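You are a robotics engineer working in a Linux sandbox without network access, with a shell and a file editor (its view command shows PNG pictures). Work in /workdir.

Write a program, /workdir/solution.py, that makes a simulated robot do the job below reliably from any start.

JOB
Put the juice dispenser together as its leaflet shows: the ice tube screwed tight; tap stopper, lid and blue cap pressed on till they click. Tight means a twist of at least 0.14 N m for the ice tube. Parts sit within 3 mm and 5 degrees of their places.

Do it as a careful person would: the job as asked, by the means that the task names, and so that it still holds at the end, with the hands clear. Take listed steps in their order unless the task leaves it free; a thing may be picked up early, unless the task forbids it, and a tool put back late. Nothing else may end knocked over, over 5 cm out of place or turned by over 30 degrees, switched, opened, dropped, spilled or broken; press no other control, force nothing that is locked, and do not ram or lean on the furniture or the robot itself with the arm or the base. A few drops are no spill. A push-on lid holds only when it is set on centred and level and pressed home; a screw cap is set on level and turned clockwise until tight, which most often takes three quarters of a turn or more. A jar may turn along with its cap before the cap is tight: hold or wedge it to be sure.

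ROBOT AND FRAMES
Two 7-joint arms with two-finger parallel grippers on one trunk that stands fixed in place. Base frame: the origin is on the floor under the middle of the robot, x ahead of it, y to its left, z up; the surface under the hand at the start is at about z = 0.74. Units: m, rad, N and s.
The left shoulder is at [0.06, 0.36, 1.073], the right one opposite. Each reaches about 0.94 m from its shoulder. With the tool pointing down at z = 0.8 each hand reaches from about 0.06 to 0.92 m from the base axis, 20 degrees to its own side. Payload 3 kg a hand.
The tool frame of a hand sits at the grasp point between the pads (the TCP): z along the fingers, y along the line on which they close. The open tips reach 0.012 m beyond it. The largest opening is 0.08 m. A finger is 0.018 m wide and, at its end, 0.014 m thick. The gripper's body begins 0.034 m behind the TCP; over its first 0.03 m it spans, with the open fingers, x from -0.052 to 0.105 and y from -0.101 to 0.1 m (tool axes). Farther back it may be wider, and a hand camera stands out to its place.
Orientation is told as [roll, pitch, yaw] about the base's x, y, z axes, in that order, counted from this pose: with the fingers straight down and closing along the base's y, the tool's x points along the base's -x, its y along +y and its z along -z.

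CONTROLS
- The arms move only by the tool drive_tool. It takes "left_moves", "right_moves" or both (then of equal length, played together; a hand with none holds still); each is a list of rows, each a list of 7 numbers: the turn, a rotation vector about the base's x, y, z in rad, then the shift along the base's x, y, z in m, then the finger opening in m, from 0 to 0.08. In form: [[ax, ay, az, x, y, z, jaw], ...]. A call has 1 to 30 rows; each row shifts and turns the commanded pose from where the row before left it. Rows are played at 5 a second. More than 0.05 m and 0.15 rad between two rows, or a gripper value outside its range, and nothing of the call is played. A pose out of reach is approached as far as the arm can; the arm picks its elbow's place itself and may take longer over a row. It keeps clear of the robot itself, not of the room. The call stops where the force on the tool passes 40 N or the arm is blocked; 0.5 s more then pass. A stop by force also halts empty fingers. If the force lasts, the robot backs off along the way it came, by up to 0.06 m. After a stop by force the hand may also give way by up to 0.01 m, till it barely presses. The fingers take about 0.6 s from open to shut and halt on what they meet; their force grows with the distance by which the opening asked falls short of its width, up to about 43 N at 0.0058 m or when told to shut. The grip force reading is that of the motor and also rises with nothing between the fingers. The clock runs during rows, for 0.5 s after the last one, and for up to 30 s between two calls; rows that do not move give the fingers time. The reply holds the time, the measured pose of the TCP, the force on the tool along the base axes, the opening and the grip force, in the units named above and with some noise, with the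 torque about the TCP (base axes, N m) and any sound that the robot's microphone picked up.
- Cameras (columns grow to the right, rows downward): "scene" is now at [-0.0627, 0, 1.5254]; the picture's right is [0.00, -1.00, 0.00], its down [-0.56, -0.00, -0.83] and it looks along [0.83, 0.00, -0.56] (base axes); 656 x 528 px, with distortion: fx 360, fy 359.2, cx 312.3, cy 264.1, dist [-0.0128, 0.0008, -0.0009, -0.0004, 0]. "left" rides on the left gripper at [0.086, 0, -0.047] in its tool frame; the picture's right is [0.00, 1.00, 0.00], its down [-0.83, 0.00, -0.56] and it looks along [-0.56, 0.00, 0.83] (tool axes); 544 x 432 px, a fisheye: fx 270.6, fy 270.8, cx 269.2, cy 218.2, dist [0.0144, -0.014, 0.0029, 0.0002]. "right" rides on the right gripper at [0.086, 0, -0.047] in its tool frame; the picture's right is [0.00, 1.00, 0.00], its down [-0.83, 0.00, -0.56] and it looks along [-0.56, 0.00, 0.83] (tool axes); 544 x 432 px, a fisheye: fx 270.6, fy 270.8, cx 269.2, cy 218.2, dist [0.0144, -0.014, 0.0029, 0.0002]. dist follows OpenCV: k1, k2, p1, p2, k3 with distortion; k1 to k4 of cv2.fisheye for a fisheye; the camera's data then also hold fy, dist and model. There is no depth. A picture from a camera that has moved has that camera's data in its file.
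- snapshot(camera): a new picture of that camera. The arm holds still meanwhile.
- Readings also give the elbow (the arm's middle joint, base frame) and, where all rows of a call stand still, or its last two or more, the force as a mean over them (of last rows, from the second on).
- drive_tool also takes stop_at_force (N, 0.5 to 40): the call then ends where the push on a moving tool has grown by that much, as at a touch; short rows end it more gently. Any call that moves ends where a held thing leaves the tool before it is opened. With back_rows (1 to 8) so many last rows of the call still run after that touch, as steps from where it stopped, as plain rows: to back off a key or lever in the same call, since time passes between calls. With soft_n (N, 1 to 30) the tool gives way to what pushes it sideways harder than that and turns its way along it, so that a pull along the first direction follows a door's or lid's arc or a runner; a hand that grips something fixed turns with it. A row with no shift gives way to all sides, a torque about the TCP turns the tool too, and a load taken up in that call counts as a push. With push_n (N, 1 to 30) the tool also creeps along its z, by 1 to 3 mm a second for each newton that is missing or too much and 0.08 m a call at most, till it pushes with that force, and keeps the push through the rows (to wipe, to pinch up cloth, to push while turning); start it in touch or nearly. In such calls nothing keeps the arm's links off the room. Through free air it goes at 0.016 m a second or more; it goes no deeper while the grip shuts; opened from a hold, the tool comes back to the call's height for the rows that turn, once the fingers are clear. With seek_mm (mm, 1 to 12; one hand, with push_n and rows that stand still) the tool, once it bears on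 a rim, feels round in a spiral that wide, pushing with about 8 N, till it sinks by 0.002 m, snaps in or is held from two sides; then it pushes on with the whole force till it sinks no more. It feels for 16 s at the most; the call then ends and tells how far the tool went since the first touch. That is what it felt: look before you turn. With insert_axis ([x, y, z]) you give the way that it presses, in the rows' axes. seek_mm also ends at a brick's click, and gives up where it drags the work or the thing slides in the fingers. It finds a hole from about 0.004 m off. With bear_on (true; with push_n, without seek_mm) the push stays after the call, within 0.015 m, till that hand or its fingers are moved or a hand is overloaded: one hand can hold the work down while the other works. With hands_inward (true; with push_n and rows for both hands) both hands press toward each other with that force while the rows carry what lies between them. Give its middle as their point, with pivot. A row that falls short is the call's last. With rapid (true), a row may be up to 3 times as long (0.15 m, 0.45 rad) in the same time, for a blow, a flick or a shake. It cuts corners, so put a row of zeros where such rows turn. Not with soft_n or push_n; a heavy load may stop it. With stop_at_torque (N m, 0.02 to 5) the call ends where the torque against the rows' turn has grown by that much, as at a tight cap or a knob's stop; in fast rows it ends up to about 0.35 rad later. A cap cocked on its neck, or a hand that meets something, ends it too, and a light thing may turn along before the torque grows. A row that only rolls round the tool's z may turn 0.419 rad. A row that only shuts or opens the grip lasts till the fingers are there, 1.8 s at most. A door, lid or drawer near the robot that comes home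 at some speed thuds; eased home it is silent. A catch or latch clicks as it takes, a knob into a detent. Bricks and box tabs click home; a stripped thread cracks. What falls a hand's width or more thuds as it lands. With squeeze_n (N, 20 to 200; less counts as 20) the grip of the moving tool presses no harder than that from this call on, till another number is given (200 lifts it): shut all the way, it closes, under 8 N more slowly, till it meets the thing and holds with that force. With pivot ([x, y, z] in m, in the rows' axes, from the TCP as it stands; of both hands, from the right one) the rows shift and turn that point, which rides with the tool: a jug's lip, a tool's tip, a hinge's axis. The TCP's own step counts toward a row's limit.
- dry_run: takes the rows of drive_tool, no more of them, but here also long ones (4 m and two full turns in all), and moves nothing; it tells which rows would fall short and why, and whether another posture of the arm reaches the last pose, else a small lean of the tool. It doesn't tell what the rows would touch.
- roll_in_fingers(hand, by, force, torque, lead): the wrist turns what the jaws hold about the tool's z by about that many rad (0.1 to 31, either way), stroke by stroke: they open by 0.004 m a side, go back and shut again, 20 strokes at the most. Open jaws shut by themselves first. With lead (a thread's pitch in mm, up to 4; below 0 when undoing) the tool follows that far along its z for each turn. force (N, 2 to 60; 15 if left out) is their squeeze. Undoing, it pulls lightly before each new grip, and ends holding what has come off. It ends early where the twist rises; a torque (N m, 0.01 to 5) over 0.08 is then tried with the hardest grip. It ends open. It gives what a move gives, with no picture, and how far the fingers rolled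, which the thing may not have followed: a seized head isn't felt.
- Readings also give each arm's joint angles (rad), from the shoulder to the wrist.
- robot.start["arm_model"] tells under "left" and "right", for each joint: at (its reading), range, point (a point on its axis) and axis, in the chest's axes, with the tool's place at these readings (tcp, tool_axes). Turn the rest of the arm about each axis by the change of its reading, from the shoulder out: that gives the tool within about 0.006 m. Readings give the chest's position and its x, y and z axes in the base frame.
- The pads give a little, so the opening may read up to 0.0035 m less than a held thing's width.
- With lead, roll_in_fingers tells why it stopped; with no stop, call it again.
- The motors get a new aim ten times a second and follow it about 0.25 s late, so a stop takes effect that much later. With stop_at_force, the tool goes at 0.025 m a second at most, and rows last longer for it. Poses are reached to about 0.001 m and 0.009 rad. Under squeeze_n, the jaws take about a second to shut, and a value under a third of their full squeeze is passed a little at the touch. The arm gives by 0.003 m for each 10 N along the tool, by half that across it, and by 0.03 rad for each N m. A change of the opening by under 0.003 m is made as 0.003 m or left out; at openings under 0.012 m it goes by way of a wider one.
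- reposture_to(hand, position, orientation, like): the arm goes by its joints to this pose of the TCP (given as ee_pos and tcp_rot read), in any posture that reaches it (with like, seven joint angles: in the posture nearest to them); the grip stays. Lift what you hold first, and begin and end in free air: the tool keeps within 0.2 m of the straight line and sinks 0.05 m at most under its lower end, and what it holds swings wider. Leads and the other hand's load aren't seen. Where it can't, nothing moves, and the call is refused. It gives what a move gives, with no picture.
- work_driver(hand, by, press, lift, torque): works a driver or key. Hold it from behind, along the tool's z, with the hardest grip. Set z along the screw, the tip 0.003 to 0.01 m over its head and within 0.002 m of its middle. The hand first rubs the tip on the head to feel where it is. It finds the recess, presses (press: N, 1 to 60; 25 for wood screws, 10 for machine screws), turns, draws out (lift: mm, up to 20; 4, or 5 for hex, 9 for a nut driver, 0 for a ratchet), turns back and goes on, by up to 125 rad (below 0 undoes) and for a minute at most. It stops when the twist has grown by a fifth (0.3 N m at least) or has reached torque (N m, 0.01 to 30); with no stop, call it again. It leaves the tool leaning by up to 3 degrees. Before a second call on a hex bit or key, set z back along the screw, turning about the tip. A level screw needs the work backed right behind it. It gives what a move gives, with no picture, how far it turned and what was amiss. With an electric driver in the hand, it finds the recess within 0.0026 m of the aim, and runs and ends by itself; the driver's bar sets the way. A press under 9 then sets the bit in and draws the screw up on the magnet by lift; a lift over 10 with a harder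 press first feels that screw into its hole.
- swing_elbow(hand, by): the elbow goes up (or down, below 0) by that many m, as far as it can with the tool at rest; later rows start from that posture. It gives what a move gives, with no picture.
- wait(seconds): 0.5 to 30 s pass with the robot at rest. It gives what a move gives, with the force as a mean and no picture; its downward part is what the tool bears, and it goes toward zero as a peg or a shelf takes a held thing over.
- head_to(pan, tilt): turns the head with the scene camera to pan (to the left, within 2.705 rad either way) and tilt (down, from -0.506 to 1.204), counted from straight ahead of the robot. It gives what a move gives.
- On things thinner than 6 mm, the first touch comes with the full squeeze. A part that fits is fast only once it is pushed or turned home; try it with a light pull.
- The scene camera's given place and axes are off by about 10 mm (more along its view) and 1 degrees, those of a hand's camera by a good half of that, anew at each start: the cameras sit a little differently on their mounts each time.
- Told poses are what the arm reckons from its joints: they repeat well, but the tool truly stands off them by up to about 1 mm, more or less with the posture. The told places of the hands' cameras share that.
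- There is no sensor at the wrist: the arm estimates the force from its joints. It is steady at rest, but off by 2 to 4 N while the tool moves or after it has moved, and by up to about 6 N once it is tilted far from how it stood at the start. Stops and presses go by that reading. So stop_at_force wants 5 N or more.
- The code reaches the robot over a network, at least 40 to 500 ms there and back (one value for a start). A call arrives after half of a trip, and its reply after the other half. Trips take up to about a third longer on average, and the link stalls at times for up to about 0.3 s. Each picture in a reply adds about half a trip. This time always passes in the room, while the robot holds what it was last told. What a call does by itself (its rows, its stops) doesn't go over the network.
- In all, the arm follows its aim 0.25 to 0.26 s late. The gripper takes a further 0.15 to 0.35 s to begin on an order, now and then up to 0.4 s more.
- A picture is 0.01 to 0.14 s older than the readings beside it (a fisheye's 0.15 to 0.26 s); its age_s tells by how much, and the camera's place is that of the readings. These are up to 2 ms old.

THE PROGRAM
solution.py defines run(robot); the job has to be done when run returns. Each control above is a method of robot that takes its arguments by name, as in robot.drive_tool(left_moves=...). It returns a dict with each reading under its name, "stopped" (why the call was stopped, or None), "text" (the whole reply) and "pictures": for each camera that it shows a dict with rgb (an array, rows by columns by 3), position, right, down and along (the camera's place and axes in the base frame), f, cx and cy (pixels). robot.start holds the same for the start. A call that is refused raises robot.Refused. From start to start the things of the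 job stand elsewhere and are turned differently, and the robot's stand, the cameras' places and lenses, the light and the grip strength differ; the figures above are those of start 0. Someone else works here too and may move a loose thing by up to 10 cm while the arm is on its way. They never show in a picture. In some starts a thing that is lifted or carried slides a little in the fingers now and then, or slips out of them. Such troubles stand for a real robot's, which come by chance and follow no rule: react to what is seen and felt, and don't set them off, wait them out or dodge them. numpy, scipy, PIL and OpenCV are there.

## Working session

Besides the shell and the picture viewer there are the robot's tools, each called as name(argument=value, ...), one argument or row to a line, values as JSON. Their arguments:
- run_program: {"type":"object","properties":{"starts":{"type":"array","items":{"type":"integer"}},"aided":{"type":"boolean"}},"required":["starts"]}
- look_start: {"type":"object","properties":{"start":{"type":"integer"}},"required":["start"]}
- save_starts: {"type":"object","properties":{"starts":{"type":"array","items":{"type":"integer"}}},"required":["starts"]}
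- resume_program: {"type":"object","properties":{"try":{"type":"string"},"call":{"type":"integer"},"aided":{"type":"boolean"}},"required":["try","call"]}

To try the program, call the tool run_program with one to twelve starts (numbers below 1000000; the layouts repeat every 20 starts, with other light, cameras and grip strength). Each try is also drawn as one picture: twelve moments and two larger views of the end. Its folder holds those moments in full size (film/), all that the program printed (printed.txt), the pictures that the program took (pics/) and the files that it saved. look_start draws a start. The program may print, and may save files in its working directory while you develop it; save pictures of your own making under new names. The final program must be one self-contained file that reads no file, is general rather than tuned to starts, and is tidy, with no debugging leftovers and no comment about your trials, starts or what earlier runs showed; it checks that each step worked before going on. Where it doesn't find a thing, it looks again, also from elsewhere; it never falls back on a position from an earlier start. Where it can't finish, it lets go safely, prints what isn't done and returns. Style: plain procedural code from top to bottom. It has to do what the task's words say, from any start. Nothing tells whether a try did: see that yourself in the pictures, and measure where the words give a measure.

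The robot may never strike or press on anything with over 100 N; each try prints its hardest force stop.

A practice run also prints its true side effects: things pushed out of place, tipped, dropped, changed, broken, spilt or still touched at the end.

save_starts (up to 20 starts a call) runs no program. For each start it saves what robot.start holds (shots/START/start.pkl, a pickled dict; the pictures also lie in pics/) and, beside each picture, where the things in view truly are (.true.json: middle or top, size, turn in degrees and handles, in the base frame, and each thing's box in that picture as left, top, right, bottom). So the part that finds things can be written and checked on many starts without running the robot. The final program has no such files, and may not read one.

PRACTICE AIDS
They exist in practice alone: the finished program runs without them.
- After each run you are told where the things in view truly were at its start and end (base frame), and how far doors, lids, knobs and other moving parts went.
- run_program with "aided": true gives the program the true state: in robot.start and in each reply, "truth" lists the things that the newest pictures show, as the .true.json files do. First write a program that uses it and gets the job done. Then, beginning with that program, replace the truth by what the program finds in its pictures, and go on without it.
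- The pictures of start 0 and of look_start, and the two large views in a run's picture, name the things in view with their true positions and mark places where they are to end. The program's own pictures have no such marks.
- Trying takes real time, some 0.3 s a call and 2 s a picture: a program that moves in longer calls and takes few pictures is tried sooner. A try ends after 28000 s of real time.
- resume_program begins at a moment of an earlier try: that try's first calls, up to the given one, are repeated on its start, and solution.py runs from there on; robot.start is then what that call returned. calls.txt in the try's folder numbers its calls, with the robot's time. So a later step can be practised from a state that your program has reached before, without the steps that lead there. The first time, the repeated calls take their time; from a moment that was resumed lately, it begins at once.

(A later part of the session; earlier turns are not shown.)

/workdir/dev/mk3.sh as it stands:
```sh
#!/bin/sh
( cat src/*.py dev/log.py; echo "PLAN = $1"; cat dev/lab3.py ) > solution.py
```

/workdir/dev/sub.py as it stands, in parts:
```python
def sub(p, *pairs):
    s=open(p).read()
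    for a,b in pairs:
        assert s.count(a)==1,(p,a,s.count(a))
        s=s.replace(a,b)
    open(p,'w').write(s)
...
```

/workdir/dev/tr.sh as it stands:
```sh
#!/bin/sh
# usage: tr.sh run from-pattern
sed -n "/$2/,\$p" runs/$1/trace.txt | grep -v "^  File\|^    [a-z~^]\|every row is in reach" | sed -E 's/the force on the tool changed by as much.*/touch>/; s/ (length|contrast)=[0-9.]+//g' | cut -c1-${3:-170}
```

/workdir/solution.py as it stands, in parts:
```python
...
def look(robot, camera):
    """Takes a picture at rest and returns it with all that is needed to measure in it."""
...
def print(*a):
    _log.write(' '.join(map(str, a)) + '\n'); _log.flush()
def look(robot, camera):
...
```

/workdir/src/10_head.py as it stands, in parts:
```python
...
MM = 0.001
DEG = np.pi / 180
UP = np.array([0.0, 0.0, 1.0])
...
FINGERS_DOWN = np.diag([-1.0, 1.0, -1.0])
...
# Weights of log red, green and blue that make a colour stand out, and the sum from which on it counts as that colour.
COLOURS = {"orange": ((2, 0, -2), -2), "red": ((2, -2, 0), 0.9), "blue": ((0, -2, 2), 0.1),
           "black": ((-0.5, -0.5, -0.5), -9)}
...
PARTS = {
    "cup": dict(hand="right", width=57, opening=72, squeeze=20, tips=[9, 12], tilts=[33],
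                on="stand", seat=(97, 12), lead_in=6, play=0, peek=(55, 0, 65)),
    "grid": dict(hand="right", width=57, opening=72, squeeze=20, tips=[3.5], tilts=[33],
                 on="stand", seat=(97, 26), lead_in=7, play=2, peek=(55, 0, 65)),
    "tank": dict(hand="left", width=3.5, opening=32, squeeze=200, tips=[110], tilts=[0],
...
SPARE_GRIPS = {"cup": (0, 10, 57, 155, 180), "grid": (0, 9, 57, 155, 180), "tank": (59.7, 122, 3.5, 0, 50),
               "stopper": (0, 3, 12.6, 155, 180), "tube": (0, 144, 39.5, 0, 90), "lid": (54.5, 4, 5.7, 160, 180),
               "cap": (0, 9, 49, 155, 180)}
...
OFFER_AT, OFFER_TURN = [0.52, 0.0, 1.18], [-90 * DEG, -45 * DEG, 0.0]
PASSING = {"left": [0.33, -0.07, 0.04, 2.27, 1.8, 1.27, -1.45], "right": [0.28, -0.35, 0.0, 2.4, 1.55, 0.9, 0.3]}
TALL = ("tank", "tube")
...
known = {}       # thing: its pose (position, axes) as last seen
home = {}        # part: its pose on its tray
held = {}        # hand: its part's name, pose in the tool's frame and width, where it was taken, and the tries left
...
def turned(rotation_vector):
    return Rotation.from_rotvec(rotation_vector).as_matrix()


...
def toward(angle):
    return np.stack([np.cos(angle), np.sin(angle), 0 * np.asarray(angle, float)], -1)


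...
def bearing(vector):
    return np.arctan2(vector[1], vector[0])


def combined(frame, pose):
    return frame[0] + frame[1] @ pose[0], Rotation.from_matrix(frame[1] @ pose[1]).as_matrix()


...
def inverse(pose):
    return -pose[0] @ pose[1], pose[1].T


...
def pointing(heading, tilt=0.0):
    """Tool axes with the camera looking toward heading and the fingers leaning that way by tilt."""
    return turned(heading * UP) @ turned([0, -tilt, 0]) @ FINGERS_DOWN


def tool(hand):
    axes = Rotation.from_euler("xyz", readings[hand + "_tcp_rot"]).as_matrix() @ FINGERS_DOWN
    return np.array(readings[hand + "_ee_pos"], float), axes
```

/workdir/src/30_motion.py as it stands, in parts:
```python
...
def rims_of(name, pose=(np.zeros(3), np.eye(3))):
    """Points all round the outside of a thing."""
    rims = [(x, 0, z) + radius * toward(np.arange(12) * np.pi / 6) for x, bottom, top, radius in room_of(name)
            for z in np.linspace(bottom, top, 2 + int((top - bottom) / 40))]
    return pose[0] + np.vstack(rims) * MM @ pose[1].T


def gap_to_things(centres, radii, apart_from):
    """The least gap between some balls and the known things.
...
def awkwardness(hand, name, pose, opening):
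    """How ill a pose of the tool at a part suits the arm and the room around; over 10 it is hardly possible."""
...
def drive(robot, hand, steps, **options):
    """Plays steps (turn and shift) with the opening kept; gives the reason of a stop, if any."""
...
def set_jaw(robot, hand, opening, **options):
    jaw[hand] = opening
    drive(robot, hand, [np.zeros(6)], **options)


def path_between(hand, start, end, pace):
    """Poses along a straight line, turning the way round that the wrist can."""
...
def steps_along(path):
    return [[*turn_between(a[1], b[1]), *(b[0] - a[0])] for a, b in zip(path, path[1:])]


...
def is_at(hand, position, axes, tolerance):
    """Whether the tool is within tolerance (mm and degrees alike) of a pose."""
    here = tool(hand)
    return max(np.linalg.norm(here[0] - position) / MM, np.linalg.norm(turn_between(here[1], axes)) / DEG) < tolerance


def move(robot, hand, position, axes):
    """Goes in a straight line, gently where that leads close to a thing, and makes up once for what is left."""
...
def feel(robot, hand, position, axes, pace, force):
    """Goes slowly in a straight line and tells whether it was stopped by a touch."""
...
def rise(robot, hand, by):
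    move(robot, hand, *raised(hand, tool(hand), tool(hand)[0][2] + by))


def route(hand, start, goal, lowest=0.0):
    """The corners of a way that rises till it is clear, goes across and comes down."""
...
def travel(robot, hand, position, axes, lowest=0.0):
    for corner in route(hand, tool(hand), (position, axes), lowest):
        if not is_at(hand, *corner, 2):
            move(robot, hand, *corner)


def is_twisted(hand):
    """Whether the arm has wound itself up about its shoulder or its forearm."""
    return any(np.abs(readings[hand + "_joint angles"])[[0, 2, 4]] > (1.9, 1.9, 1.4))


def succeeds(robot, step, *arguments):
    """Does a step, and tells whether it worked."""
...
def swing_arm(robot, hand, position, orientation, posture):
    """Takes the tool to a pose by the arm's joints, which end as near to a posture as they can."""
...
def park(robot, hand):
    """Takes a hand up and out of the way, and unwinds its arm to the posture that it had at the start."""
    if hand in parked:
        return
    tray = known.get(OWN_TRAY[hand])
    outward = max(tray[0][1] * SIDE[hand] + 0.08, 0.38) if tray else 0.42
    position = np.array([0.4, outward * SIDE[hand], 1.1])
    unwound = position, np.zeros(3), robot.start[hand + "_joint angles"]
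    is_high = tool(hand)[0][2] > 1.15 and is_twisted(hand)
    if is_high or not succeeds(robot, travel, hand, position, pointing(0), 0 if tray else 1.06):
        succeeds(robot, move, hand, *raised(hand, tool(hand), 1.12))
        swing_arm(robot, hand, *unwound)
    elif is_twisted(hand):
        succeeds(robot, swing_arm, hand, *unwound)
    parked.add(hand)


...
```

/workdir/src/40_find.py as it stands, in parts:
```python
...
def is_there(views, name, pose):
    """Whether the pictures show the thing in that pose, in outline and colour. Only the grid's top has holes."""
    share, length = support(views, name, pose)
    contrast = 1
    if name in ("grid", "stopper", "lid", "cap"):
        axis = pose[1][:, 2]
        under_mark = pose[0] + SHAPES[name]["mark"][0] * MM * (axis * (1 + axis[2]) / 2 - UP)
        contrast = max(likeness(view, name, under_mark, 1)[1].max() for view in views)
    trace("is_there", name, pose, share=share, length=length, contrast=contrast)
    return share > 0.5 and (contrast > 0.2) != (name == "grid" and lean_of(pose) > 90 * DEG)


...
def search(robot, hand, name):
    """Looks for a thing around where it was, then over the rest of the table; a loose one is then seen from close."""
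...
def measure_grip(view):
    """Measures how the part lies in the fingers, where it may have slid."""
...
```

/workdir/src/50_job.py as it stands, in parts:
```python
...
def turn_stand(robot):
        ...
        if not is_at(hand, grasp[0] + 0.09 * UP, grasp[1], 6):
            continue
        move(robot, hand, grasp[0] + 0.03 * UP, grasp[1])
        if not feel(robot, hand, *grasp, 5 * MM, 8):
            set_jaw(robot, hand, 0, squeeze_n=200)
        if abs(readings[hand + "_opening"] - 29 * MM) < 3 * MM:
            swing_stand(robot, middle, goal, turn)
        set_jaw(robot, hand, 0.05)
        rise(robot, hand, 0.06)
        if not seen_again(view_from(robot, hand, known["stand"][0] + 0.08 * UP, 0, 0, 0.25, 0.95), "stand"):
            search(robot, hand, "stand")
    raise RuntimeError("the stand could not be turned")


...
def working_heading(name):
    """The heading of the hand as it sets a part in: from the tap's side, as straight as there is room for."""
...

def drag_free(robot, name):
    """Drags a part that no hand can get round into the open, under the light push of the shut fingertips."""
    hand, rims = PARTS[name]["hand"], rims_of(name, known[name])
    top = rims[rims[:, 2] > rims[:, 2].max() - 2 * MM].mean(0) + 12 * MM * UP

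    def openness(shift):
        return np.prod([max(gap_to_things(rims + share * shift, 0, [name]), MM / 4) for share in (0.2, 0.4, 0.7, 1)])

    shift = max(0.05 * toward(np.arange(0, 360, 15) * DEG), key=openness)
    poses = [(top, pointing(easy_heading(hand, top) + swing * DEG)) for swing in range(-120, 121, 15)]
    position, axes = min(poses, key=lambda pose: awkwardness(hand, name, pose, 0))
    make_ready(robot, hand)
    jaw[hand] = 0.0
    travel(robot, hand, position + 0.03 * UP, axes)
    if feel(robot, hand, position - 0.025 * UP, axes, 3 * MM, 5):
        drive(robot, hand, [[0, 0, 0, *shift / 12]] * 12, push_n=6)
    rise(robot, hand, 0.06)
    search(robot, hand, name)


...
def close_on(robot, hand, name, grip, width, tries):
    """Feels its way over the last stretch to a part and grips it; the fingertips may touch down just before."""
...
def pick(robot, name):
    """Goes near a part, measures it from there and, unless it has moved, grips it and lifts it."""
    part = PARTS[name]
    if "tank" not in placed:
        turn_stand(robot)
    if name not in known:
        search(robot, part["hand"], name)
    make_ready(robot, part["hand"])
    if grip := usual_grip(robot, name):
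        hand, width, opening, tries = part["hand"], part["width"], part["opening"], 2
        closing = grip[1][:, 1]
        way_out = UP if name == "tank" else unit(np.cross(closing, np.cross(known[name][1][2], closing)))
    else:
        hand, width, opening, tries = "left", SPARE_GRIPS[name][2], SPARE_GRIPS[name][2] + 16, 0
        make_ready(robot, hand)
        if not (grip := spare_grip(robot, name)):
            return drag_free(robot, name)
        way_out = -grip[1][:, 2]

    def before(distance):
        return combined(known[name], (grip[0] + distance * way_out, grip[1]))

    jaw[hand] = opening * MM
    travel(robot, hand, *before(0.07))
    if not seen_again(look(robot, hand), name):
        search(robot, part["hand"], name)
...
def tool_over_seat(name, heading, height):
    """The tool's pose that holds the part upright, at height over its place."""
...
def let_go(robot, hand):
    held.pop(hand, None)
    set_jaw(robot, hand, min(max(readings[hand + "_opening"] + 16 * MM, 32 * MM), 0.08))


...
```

View /workdir/dev/a.png

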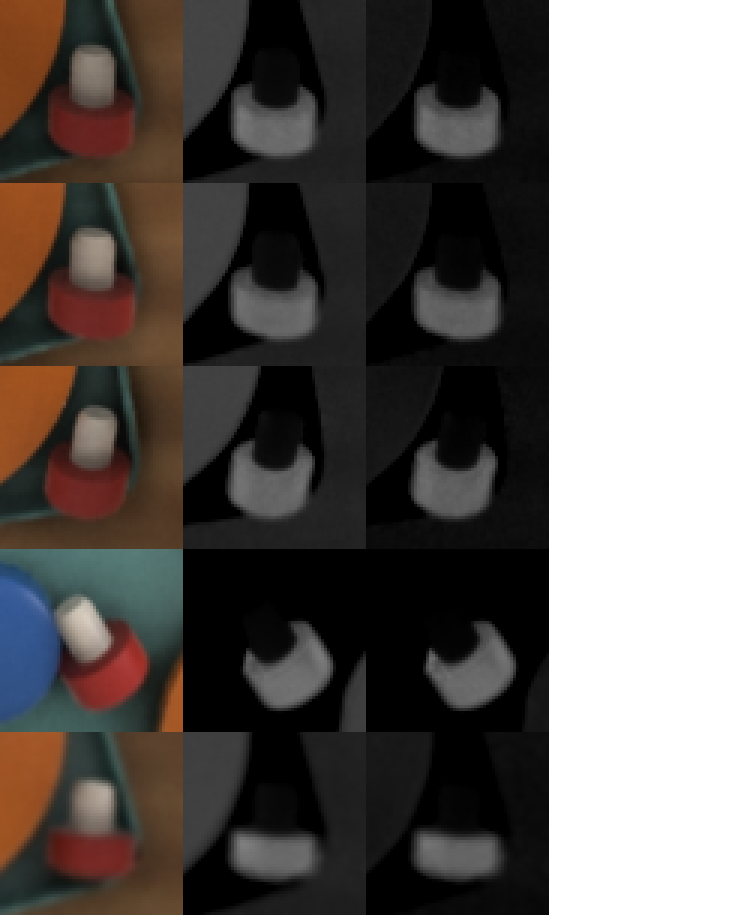

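```bash
cd /workdir && python3 - <<'E'
exec(open('dev/sub.py').read())
sub('src/10_head.py',('"red": ((2, -2, 0), 0.9)','"red": ((2, -3, 1), 0.6)'))
sub('src/40_find.py',('(axis * (1 + axis[2]) / 2 - UP)','(axis * min(0.8 + 0.8 * axis[2], 1) - UP)'))
sub('src/30_motion.py',('''    elif is_twisted(hand):
        succeeds(robot, swing_arm, hand, *unwound)''','''    else:
        succeeds(robot, swing_arm, hand, *unwound)'''))
sub('src/50_job.py',
('''    def openness(shift):
        return np.prod([max(gap_to_things(rims + share * shift, 0, [name]), MM / 4) for share in (0.2, 0.4, 0.7, 1)])
''','''    def openness(shift):
        """Loose parts in the way are pushed along; the tray's rim and all else must be kept off."""
        return np.prod([np.clip(gap_to_things(rims + share * shift, 0, apart_from), least, 15 * MM)
                        for share in (0.2, 0.5, 1) for apart_from, least in ((loose, MM / 10), ([name], 3 * MM))])
'''),
('''    hand, rims = PARTS[name]["hand"], rims_of(name, known[name])
''','''    hand, rims, loose = PARTS[name]["hand"], rims_of(name, known[name]), set(PARTS) - {*placed, *TALL} | {name}
'''),
('''    rise(robot, hand, 0.06)
    search(robot, hand, name)
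''','''    rise(robot, hand, 0.06)
'''),
('''            return drag_free(robot, name)
''','''            drag_free(robot, name)
            raise RuntimeError(f"the {name} lay where no hand could get round it")
'''),
('''        search(robot, part["hand"], name)
    elif is_at(hand, *before(0.07), 8):''','''        raise RuntimeError(f"the {name} is not where it was")
    if is_at(hand, *before(0.07), 8):'''),
)
E
python3 dev/t10.py 2>&1 | tail -20
cat > dev/lab3.py <<'E'

# ---- lab: knocks parts over once, after their first pick
_pick = pick
_plan = {}
def _flip(robot, name):
    r, h, w, _, _ = SPARE_GRIPS[name]
    park(robot, 'left'); park(robot, 'right')
    measure_grip(look(robot, 'right'))
    heading = bearing(-held['right']['pose'][1][0])
    back = {'cup': 6, 'grid': 11, 'cap': 5, 'stopper': 0, 'lid': 0}[name]
    y = toward(heading); z = UP
    grip = (r * y + (h - back) * UP) * MM, np.column_stack([np.cross(y, z), y, z])
    offer = np.array(OFFER_AT), Rotation.from_euler('xyz', OFFER_TURN).as_matrix() @ FINGERS_DOWN
    p, a = combined(combined(offer, inverse(grip)), inverse(held['right']['pose']))
    swing_arm(robot, 'right', p, Rotation.from_matrix(a @ FINGERS_DOWN).as_euler('xyz'), PASSING['right'])
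    set_jaw(robot, 'left', (w + 16) * MM)
    swing_arm(robot, 'left', offer[0] + [0, 0.12, 0], OFFER_TURN, PASSING['left'])
    move(robot, 'left', *combined(known[name], (grip[0] - 0.03 * UP, grip[1])))
    close_on(robot, 'left', name, grip, w, 0)
    let_go(robot, 'right')
    move(robot, 'right', tool('right')[0] + 0.08 * known[name][1][:, 2], tool('right')[1])
    park(robot, 'right'); park(robot, 'left')
    top = rims_of(name)[:, 2].max()
    spot = home['lid' if name in ('lid', 'cap') else 'cup'][0] + (top + 0.002) * UP
    poses = [combined((spot, turned(t * DEG * UP) @ turned([np.pi, 0, 0])), grip) for t in range(0, 360, 10)]
    p, a = min(poses, key=lambda q: awkwardness('left', name, q, (w + 16) * MM))
    travel(robot, 'left', p + 0.04 * UP, a); feel(robot, 'left', p, a, 4 * MM, 6)
    let_go(robot, 'left'); rise(robot, 'left', 0.08)
def _side(robot, name):
    hand = PARTS[name]['hand']
    if name == 'tube':
        travel(robot, hand, known['tank tray'][0] + [-0.05, -0.03, 0.148], pointing(0.2, -28 * DEG), 0.93)
    else:
        spot = home['lid' if name == 'cap' else 'cup'][0]
        travel(robot, hand, spot + [0.01, -0.01, 0.027 if name == 'stopper' else 0.045], pointing(-0.7, (-50 if name == 'stopper' else -57) * DEG), 0.86)
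    set_jaw(robot, hand, 0.075)
def _drop(robot, name):
    # lets go at a random place along the real way to the seat
    hand = PARTS[name]['hand']; part = PARTS[name]
    heading = working_heading(name)
    way = [tool(hand), *route(hand, tool(hand), tool_over_seat(name, heading, max(part['peek'][2], part['lead_in'] + 30) * MM))]
    path = [q for a, b in zip(way, way[1:]) for q in path_between(hand, a, b, 0.03)[1:]]
    k = int(len(path) * _rng.uniform(0.1, 0.85)); print('  LAB at', k, len(path))
    drive(robot, hand, steps_along([tool(hand)] + path[:k + 1]))
    set_jaw(robot, hand, 0.08)
def _toss(robot, name):
    hand = PARTS[name]['hand']; p, a = tool(hand)
    travel(robot, hand, p + 0.03 * toward(_rng.uniform(0, 7)) + 0.03 * UP, a @ turned([0, _rng.uniform(-0.3, 0.5), 0]))
    set_jaw(robot, hand, 0.08)
def pick(robot, name):
    global _rng
    if not _plan:
        seed = int(abs(np.sum(robot.start['left_ee_pos']) + np.sum(robot.start['right_ee_pos']) + robot.start['pictures']['scene']['rgb'].mean()) * 1e4)
        _rng = np.random.default_rng(seed); _plan.update(PLAN[seed % len(PLAN)], done=1); print('  PLAN', _plan)
    _pick(robot, name)
    if held and name in _plan:
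        mode = _plan.pop(name); print('  LAB', name, mode)
        {'flip': _flip, 'side': _side, 'toss': _toss, 'drop': _drop}[mode](robot, name)
        raise RuntimeError('LAB dropped the ' + name)
E
sh dev/mk3.sh "[dict(stopper='toss',tube='side',lid='flip',cap='flip')]"; python3 -m py_compile solution.py
```

```text
runs/023_start13/view013.pkl grid [ 0.45 -0.11  0.77] {'share': 0.56, 'length': 405.47, 'contrast': 0.37}
runs/023_start13/view015.pkl lid [ 0.61 -0.04  0.74] {'share': 0.46, 'length': 97.15, 'contrast': -0.0}
runs/023_start13/view022.pkl lid [ 0.61 -0.04  0.74] {'share': 0.51, 'length': 103.27, 'contrast': -0.0}
runs/023_start14/view017.pkl grid [ 0.36 -0.08  0.77] {'share': 0.51, 'length': 392.73, 'contrast': 0.2}
runs/023_start15/view027.pkl grid [0.47 0.19 0.77] {'share': 0.63, 'length': 361.38, 'contrast': 0.45}
runs/023_start16/view013.pkl grid [ 0.41 -0.18  0.77] {'share': 0.61, 'length': 370.88, 'contrast': 0.23}
runs/023_start16/view013.pkl cap [ 0.53 -0.23  0.74] {'share': 0.66, 'length': 109.76, 'contrast': 0.48}
runs/023_start17/view013.pkl grid [ 0.45 -0.21  0.77] {'share': 0.57, 'length': 368.11, 'contrast': 0.44}
runs/023_start17/view024.pkl lid [ 0.61 -0.13  0.74] {'share': 0.6, 'length': 135.78, 'contrast': -0.0}
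runs/023_start18/view013.pkl grid [ 0.41 -0.11  0.77] {'share': 0.77, 'length': 420.06, 'contrast': 0.43}
runs/023_start18/view027.pkl grid [0.38 0.14 0.77] {'share': 0.7, 'length': 365.84, 'contrast': 0.47}
runs/023_start2/view011.pkl grid [ 0.36 -0.23  0.77] {'share': 0.79, 'length': 362.28, 'contrast': 0.24}
runs/023_start2/view011.pkl cap [ 0.47 -0.27  0.74] {'share': 0.68, 'length': 89.4, 'contrast': 0.49}
runs/023_start21/view013.pkl grid [ 0.41 -0.21  0.77] {'share': 0.68, 'length': 360.08, 'contrast': 0.41}
runs/023_start21/view015.pkl lid [ 0.56 -0.13  0.74] {'share': 0.7, 'length': 117.14, 'contrast': 0.0}
grid 66 [0.2  0.24 0.43 0.9  1.   1.  ]
stopper 68 [0.79 0.87 0.93 1.   1.   1.  ]
lid 109 [0. 0. 1. 1. 1. 1.]
cap 60 [0.48 0.5  0.55 0.73 0.98 1.  ]
flipped 12 [-0.38 -0.38 -0.37 -0.17 -0.06 -0.06]
```

run_program(
  starts=[204,208,215,216],
  aided=true,
)

```text
start 204: the program ran to its end; ended at 1160 s after 518 calls; force stops 0; side effects: none; picture: runs/031_start204/film.png
truly, at the start (base frame, m): dispenser stand middle [0.445, 0.05, 0.808], turned 64.0 degrees; drip cup middle [0.403, -0.154, 0.754], turned -92.0 degrees; drip grid middle [0.403, -0.249, 0.773], turned -92.0 degrees; dispenser tank middle [0.522, 0.366, 0.811], turned -92.0 degrees; tap stopper middle [0.472, -0.216, 0.759], turned -92.0 degrees; ice tube middle [0.581, 0.244, 0.828], turned -92.0 degrees; dispenser lid middle [0.561, -0.176, 0.759], turned -92.0 degrees; ice tube cap middle [0.519, -0.298, 0.753], turned -92.0 degrees; dispenser parts tray middle [0.492, -0.222, 0.754], turned -92.0 degrees; dispenser leaflet middle [0.771, 0.14, 0.873], turned -92.0 degrees; dispenser tank tray middle [0.499, 0.327, 0.747], turned -92.0 degrees
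truly, at the end (base frame, m): dispenser stand middle [0.432, 0.053, 0.808], turned -66.0 degrees; drip cup middle [0.377, 0.027, 0.762], turned -9.0 degrees; drip grid middle [0.377, 0.028, 0.771], turned 14.0 degrees; dispenser tank middle [0.443, 0.057, 0.912], turned -66.0 degrees; tap stopper middle [0.376, 0.026, 0.882], turned 122.0 degrees; ice tube middle [0.465, 0.067, 0.934], turned -146.0 degrees; dispenser lid middle [0.563, -0.165, 0.759], turned 21.0 degrees; ice tube cap middle [0.52, -0.298, 0.753], turned -92.0 degrees; dispenser tank tray middle [0.499, 0.327, 0.747], turned -92.0 degrees; dispenser parts tray middle [0.492, -0.222, 0.754], turned -92.0 degrees; ripe mango bottle middle [0.585, -0.61, 0.814], turned -40.0 degrees
Trouble: the stand has moved
Trouble: LAB dropped the stopper
Trouble: LAB dropped the tube
Trouble: LAB dropped the lid
Trouble: the hand touched something on its way to the lid
Trouble: the hand touched something on its way to the lid
Trouble: the hand touched something on its way to the lid
Trouble: the hand touched something on its way to the lid
Trouble: the hand touched something on its way to the lid
Trouble: the hand touched something on its way to the lid
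Trouble: the hand touched something on its way to the lid
Not done: lid, cap.

start 208: the program ran to its end; ended at 941 s after 489 calls; force stops 20, the hardest at 80 N; side effects: jd tube is still touched; picture: runs/031_start208/film.png
truly, at the start (base frame, m): dispenser stand middle [0.681, 0.126, 0.808], turned -78.0 degrees; drip cup middle [0.605, -0.085, 0.754], turned -90.0 degrees; drip grid middle [0.607, -0.18, 0.773], turned -90.0 degrees; dispenser tank middle [0.719, 0.435, 0.811], turned -90.0 degrees; tap stopper middle [0.675, -0.145, 0.759], turned -90.0 degrees; ice tube middle [0.782, 0.315, 0.828], turned -90.0 degrees; dispenser lid middle [0.763, -0.102, 0.759], turned -90.0 degrees; ice tube cap middle [0.725, -0.225, 0.753], turned -90.0 degrees; dispenser tank tray middle [0.697, 0.395, 0.747], turned -90.0 degrees; dispenser parts tray middle [0.695, -0.15, 0.754], turned -90.0 degrees
truly, at the end (base frame, m): dispenser stand middle [0.681, 0.126, 0.808], turned -78.0 degrees; drip cup middle [0.622, 0.115, 0.762], turned -76.0 degrees; drip grid middle [0.622, 0.114, 0.771], turned -86.0 degrees; dispenser tank middle [0.694, 0.128, 0.912], turned -78.0 degrees; tap stopper middle [0.622, 0.112, 0.882], turned -117.0 degrees; ice tube middle [0.467, 0.475, 1.072], turned -73.0 degrees; dispenser lid middle [0.763, -0.102, 0.759], turned -90.0 degrees; ice tube cap middle [0.725, -0.225, 0.753], turned -90.0 degrees
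eft hand was stopped: stopped in row 4 (left hand): the force on the tool passed its limit at 59 N (the readings are from after the stop); the commanded pose is now the measured one
Trouble: the left hand was stopped: stopped in row 3 (left hand): the force on the tool passed its limit at 68 N (the readings are from after the stop); the commanded pose is now the measured one
Trouble: the left hand was stopped: stopped in row 3 (left hand): the force on the tool passed its limit at 66 N (the readings are from after the stop); the commanded pose is now the measured one
Not done: tube, lid, cap.

start 215: the program ran to its end; ended at 1078 s after 438 calls; force stops 0; side effects: none; picture: runs/031_start215/film.png
truly, at the start (base frame, m): dispenser stand middle [0.528, 0.205, 0.808], turned -129.0 degrees; drip cup middle [0.402, 0.009, 0.754], turned -92.0 degrees; drip grid middle [0.4, -0.086, 0.773], turned -92.0 degrees; dispenser tank middle [0.489, 0.539, 0.811], turned -88.0 degrees; tap stopper middle [0.469, -0.054, 0.759], turned -92.0 degrees; ice tube middle [0.557, 0.422, 0.828], turned -88.0 degrees; dispenser lid middle [0.559, -0.014, 0.759], turned -92.0 degrees; ice tube cap middle [0.516, -0.136, 0.753], turned -92.0 degrees; dispenser parts tray middle [0.489, -0.059, 0.754], turned -92.0 degrees; dispenser leaflet middle [0.799, 0.185, 0.873], turned -90.0 degrees; ripe mango bottle middle [0.585, -0.46, 0.814], turned -40.0 degrees; green mango bottle middle [0.745, -0.46, 0.814], turned 10.0 degrees; dispenser tank tray middle [0.468, 0.499, 0.747], turned -88.0 degrees; green mango bottle middle [0.585, -0.545, 0.814], turned -15.0 degrees
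truly, at the end (base frame, m): dispenser stand middle [0.52, 0.21, 0.808], turned -71.0 degrees; drip cup middle [0.462, 0.189, 0.762], turned -70.0 degrees; drip grid middle [0.463, 0.19, 0.771], turned -41.0 degrees; dispenser tank middle [0.531, 0.214, 0.912], turned -70.0 degrees; tap stopper middle [0.436, -0.097, 0.756], turned -70.0 degrees; ice tube middle [0.557, 0.422, 0.828], turned -88.0 degrees; dispenser lid middle [0.559, -0.014, 0.759], turned -92.0 degrees; ice tube cap middle [0.516, -0.136, 0.753], turned -92.0 degrees; ripe mango bottle middle [0.585, -0.46, 0.814], turned -40.0 degrees; dispenser tank tray middle [0.468, 0.499, 0.747], turned -88.0 degrees; green mango bottle middle [0.585, -0.545, 0.814], turned -15.0 degrees; mango milk bottle middle [0.585, -0.63, 0.814], turned 60.0 degrees
Trouble: LAB dropped the stopper
Trouble: the stopper lay where no hand could get round it
Trouble: the stopper lay where no hand could get round it
Trouble: the stopper did not go into its place
Trouble: the stopper did not go into its place
Trouble: the right hand fell short of its aim
Trouble: the stopper is not where it was
Trouble: the stopper is not where it was
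Trouble: the stopper did not click
Trouble: it found no way there; nothing moved
Not done: stopper, tube, lid, cap.

start 216: the program ran to its end; ended at 1253 s after 525 calls; force stops 0; side effects: none; picture: runs/031_start216/film.png
truly, at the start (base frame, m): dispenser stand middle [0.498, 0.131, 0.808], turned 65.0 degrees; drip cup middle [0.407, -0.089, 0.754], turned -90.0 degrees; drip grid middle [0.409, -0.184, 0.773], turned -90.0 degrees; dispenser tank middle [0.497, 0.436, 0.811], turned -90.0 degrees; tap stopper middle [0.477, -0.149, 0.759], turned -90.0 degrees; ice tube middle [0.56, 0.316, 0.828], turned -90.0 degrees; dispenser lid middle [0.565, -0.106, 0.759], turned -90.0 degrees; ice tube cap middle [0.527, -0.229, 0.753], turned -90.0 degrees; dispenser leaflet middle [0.801, 0.078, 0.873], turned -95.0 degrees; dispenser parts tray middle [0.497, -0.154, 0.754], turned -90.0 degrees; ripe mango bottle middle [0.585, -0.56, 0.814], turned -40.0 degrees; dispenser tank tray middle [0.475, 0.397, 0.747], turned -90.0 degrees; green mango bottle middle [0.745, -0.56, 0.814], turned 10.0 degrees; green mango bottle middle [0.585, -0.645, 0.814], turned -15.0 degrees
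truly, at the end (base frame, m): dispenser stand middle [0.489, 0.121, 0.808], turned -70.0 degrees; drip cup middle [0.431, 0.099, 0.762], turned -38.0 degrees; drip grid middle [0.431, 0.099, 0.771], turned 3.0 degrees; dispenser tank middle [0.5, 0.124, 0.912], turned -71.0 degrees; tap stopper middle [0.431, 0.1, 0.882], turned 66.0 degrees; ice tube middle [0.522, 0.132, 0.934], turned -128.0 degrees; dispenser lid middle [0.565, -0.099, 0.759], turned 38.0 degrees; ice tube cap middle [0.527, -0.228, 0.753], turned -90.0 degrees; dispenser tank tray middle [0.475, 0.396, 0.747], turned -90.0 degrees; ripe mango bottle middle [0.585, -0.56, 0.814], turned -40.0 degrees; dispenser parts tray middle [0.497, -0.153, 0.754], turned -90.0 degrees; green mango bottle middle [0.585, -0.645, 0.814], turned -15.0 degrees
er is not where it was
Trouble: the right hand fell short of its aim
Trouble: the right hand fell short of its aim
Trouble: LAB dropped the tube
Trouble: LAB dropped the lid
Trouble: the hand touched something on its way to the lid
Trouble: the hand touched something on its way to the lid
Trouble: the hand touched something on its way to the lid
Trouble: the hand touched something on its way to the lid
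Trouble: the hand touched something on its way to the lid
Trouble: the hand touched something on its way to the lid
Trouble: the hand touched something on its way to the lid
Not done: lid, cap.
```

```bash
cd /workdir; sh dev/tr.sh 031_start208 "= stopper" 200 | grep -v "is_there" | head -60
```

```text
  ===== stopper 
  grasp  how=(9.3 25.0 15.0) room=10.43 reach=-209.16
[view 23 right t=158 call 118]
  shut  opening=26.70
  LAB stopper toss
Trouble: LAB dropped the stopper
[view 24 right t=175 call 133]
[view 25 right t=179 call 136]
[view 26 right t=200 call 139]
[view 27 right t=204 call 142]
  resting stopper ERR(-0.3 0.2 0.9) tilt 64.8/63 share=0.83 lean=64.85
  grasp  how=(-5.4 50.0 15.0) room=10.88 reach=-164.14
[view 28 right t=225 call 146]
  shut  opening=26.80
[view 29 right t=236 call 153]
  grip stopper ERR(1.2 -0.3 0.7) tilt 1.2/2 share=0.80 shift=(-3.6 -0.3 1.2) turn=(1.1 -1.1 1.1)
    <call 155 drive_tool t=244.2: stopped in row 16 (left hand): touch>
[view 30 right t=247 call 159]
  grip stopper ERR(0.7 -0.1 0.6) tilt 0.1/1 share=0.81 shift=(0.3 0.1 -0.3) turn=(0.1 -0.0 0.3)
    <call 161 drive_tool t=252.0: stopped in row 12 (right hand): touch>
  lowered  touched=True proud=(0.4 0.4 2.1) heard=[]
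    <call 163 drive_tool t=258.7: heard: snap>
  pressed  proud=(0.6 1.1 0.6) force=(0.2 -2.2 27.1) heard=['heard: snap']
  ===== tube 
  grasp  how=(-3.6 0.0 144.0) room=27.93 reach=-63.25
[view 31 left t=280 call 177]
  shut  opening=39.90
  LAB tube side
Trouble: LAB dropped the tube
[view 32 left t=300 call 193]
[view 33 left t=304 call 196]
[view 34 left t=327 call 199]
[view 35 left t=331 call 202]
  resting tube ERR(-0.2 0.2 -1.3) tilt 90.0/90 share=0.83 lean=90.00
  spare left cost=1.01 at=(734.9 378.6 762.7) z=(-4.2 -0.7 -9.1) floor=4.44 room=39.48
[view 36 left t=353 call 206]
  shut  opening=39.60
    <call 210 drive_tool t=358.4: stopped in row 2 (left hand): the held thing left the tool; the commanded pose is now the measured one>
Trouble: the left hand was stopped: stopped in row 2 (left hand): the held thing left the tool; the commanded pose is now the measured one
[view 37 left t=368 call 219]
[view 38 left t=372 call 222]
[view 39 left t=395 call 225]
[view 40 left t=399 call 228]
  resting tube ERR(-0.6 -0.0 -1.4) tilt 90.0/90 share=0.87 lean=90.05
  spare left cost=1.02 at=(736.3 383.7 762.5) z=(-4.2 -0.8 -9.1) floor=4.23 room=38.15
[view 41 left t=419 call 232]
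Trouble: the tube is not where it was
    <call 235 drive_tool t=422.3: left hand out of reach, approached as far as the arm can: row 1 (row 1: the arm is stretched; short by 0.017 m and 0.0 rad)>
    <call 236 drive_tool t=423.0: left hand out of reach, approached as far as the arm can: row 1 (row 1: the arm is stretched; short by 0.017 m and 0.0 rad)>
Trouble: the left hand fell short of its aim
[view 42 left t=430 call 241]
[view 43 left t=434 call 244]
[view 44 left t=454 call 247]
[view 45 left t=458 call 250]
  resting tube ERR(-0.1 -0.1 -1.0) tilt 89.9/90 share=0.89 lean=89.85
  spare left cost=7.01 at=(790.6 489.1 766.5) z=(-2.1 1.5 -9.7) floor=1.00 room=3.57
[view 46 left t=479 call 254]
  shut  opening=38.90
    <call 262 drive_tool t=492.5: stopped in row 2 (left hand): the force on the tool passed its limit at 61 N (the readings are from after the stop); the commanded pose is now the measured one>
Trouble: the left hand was stopped: stopped in row 2 (left hand): the force on the tool passed its limit at 61 N (the readings are from after the stop); the commanded pose is now the measured one
```

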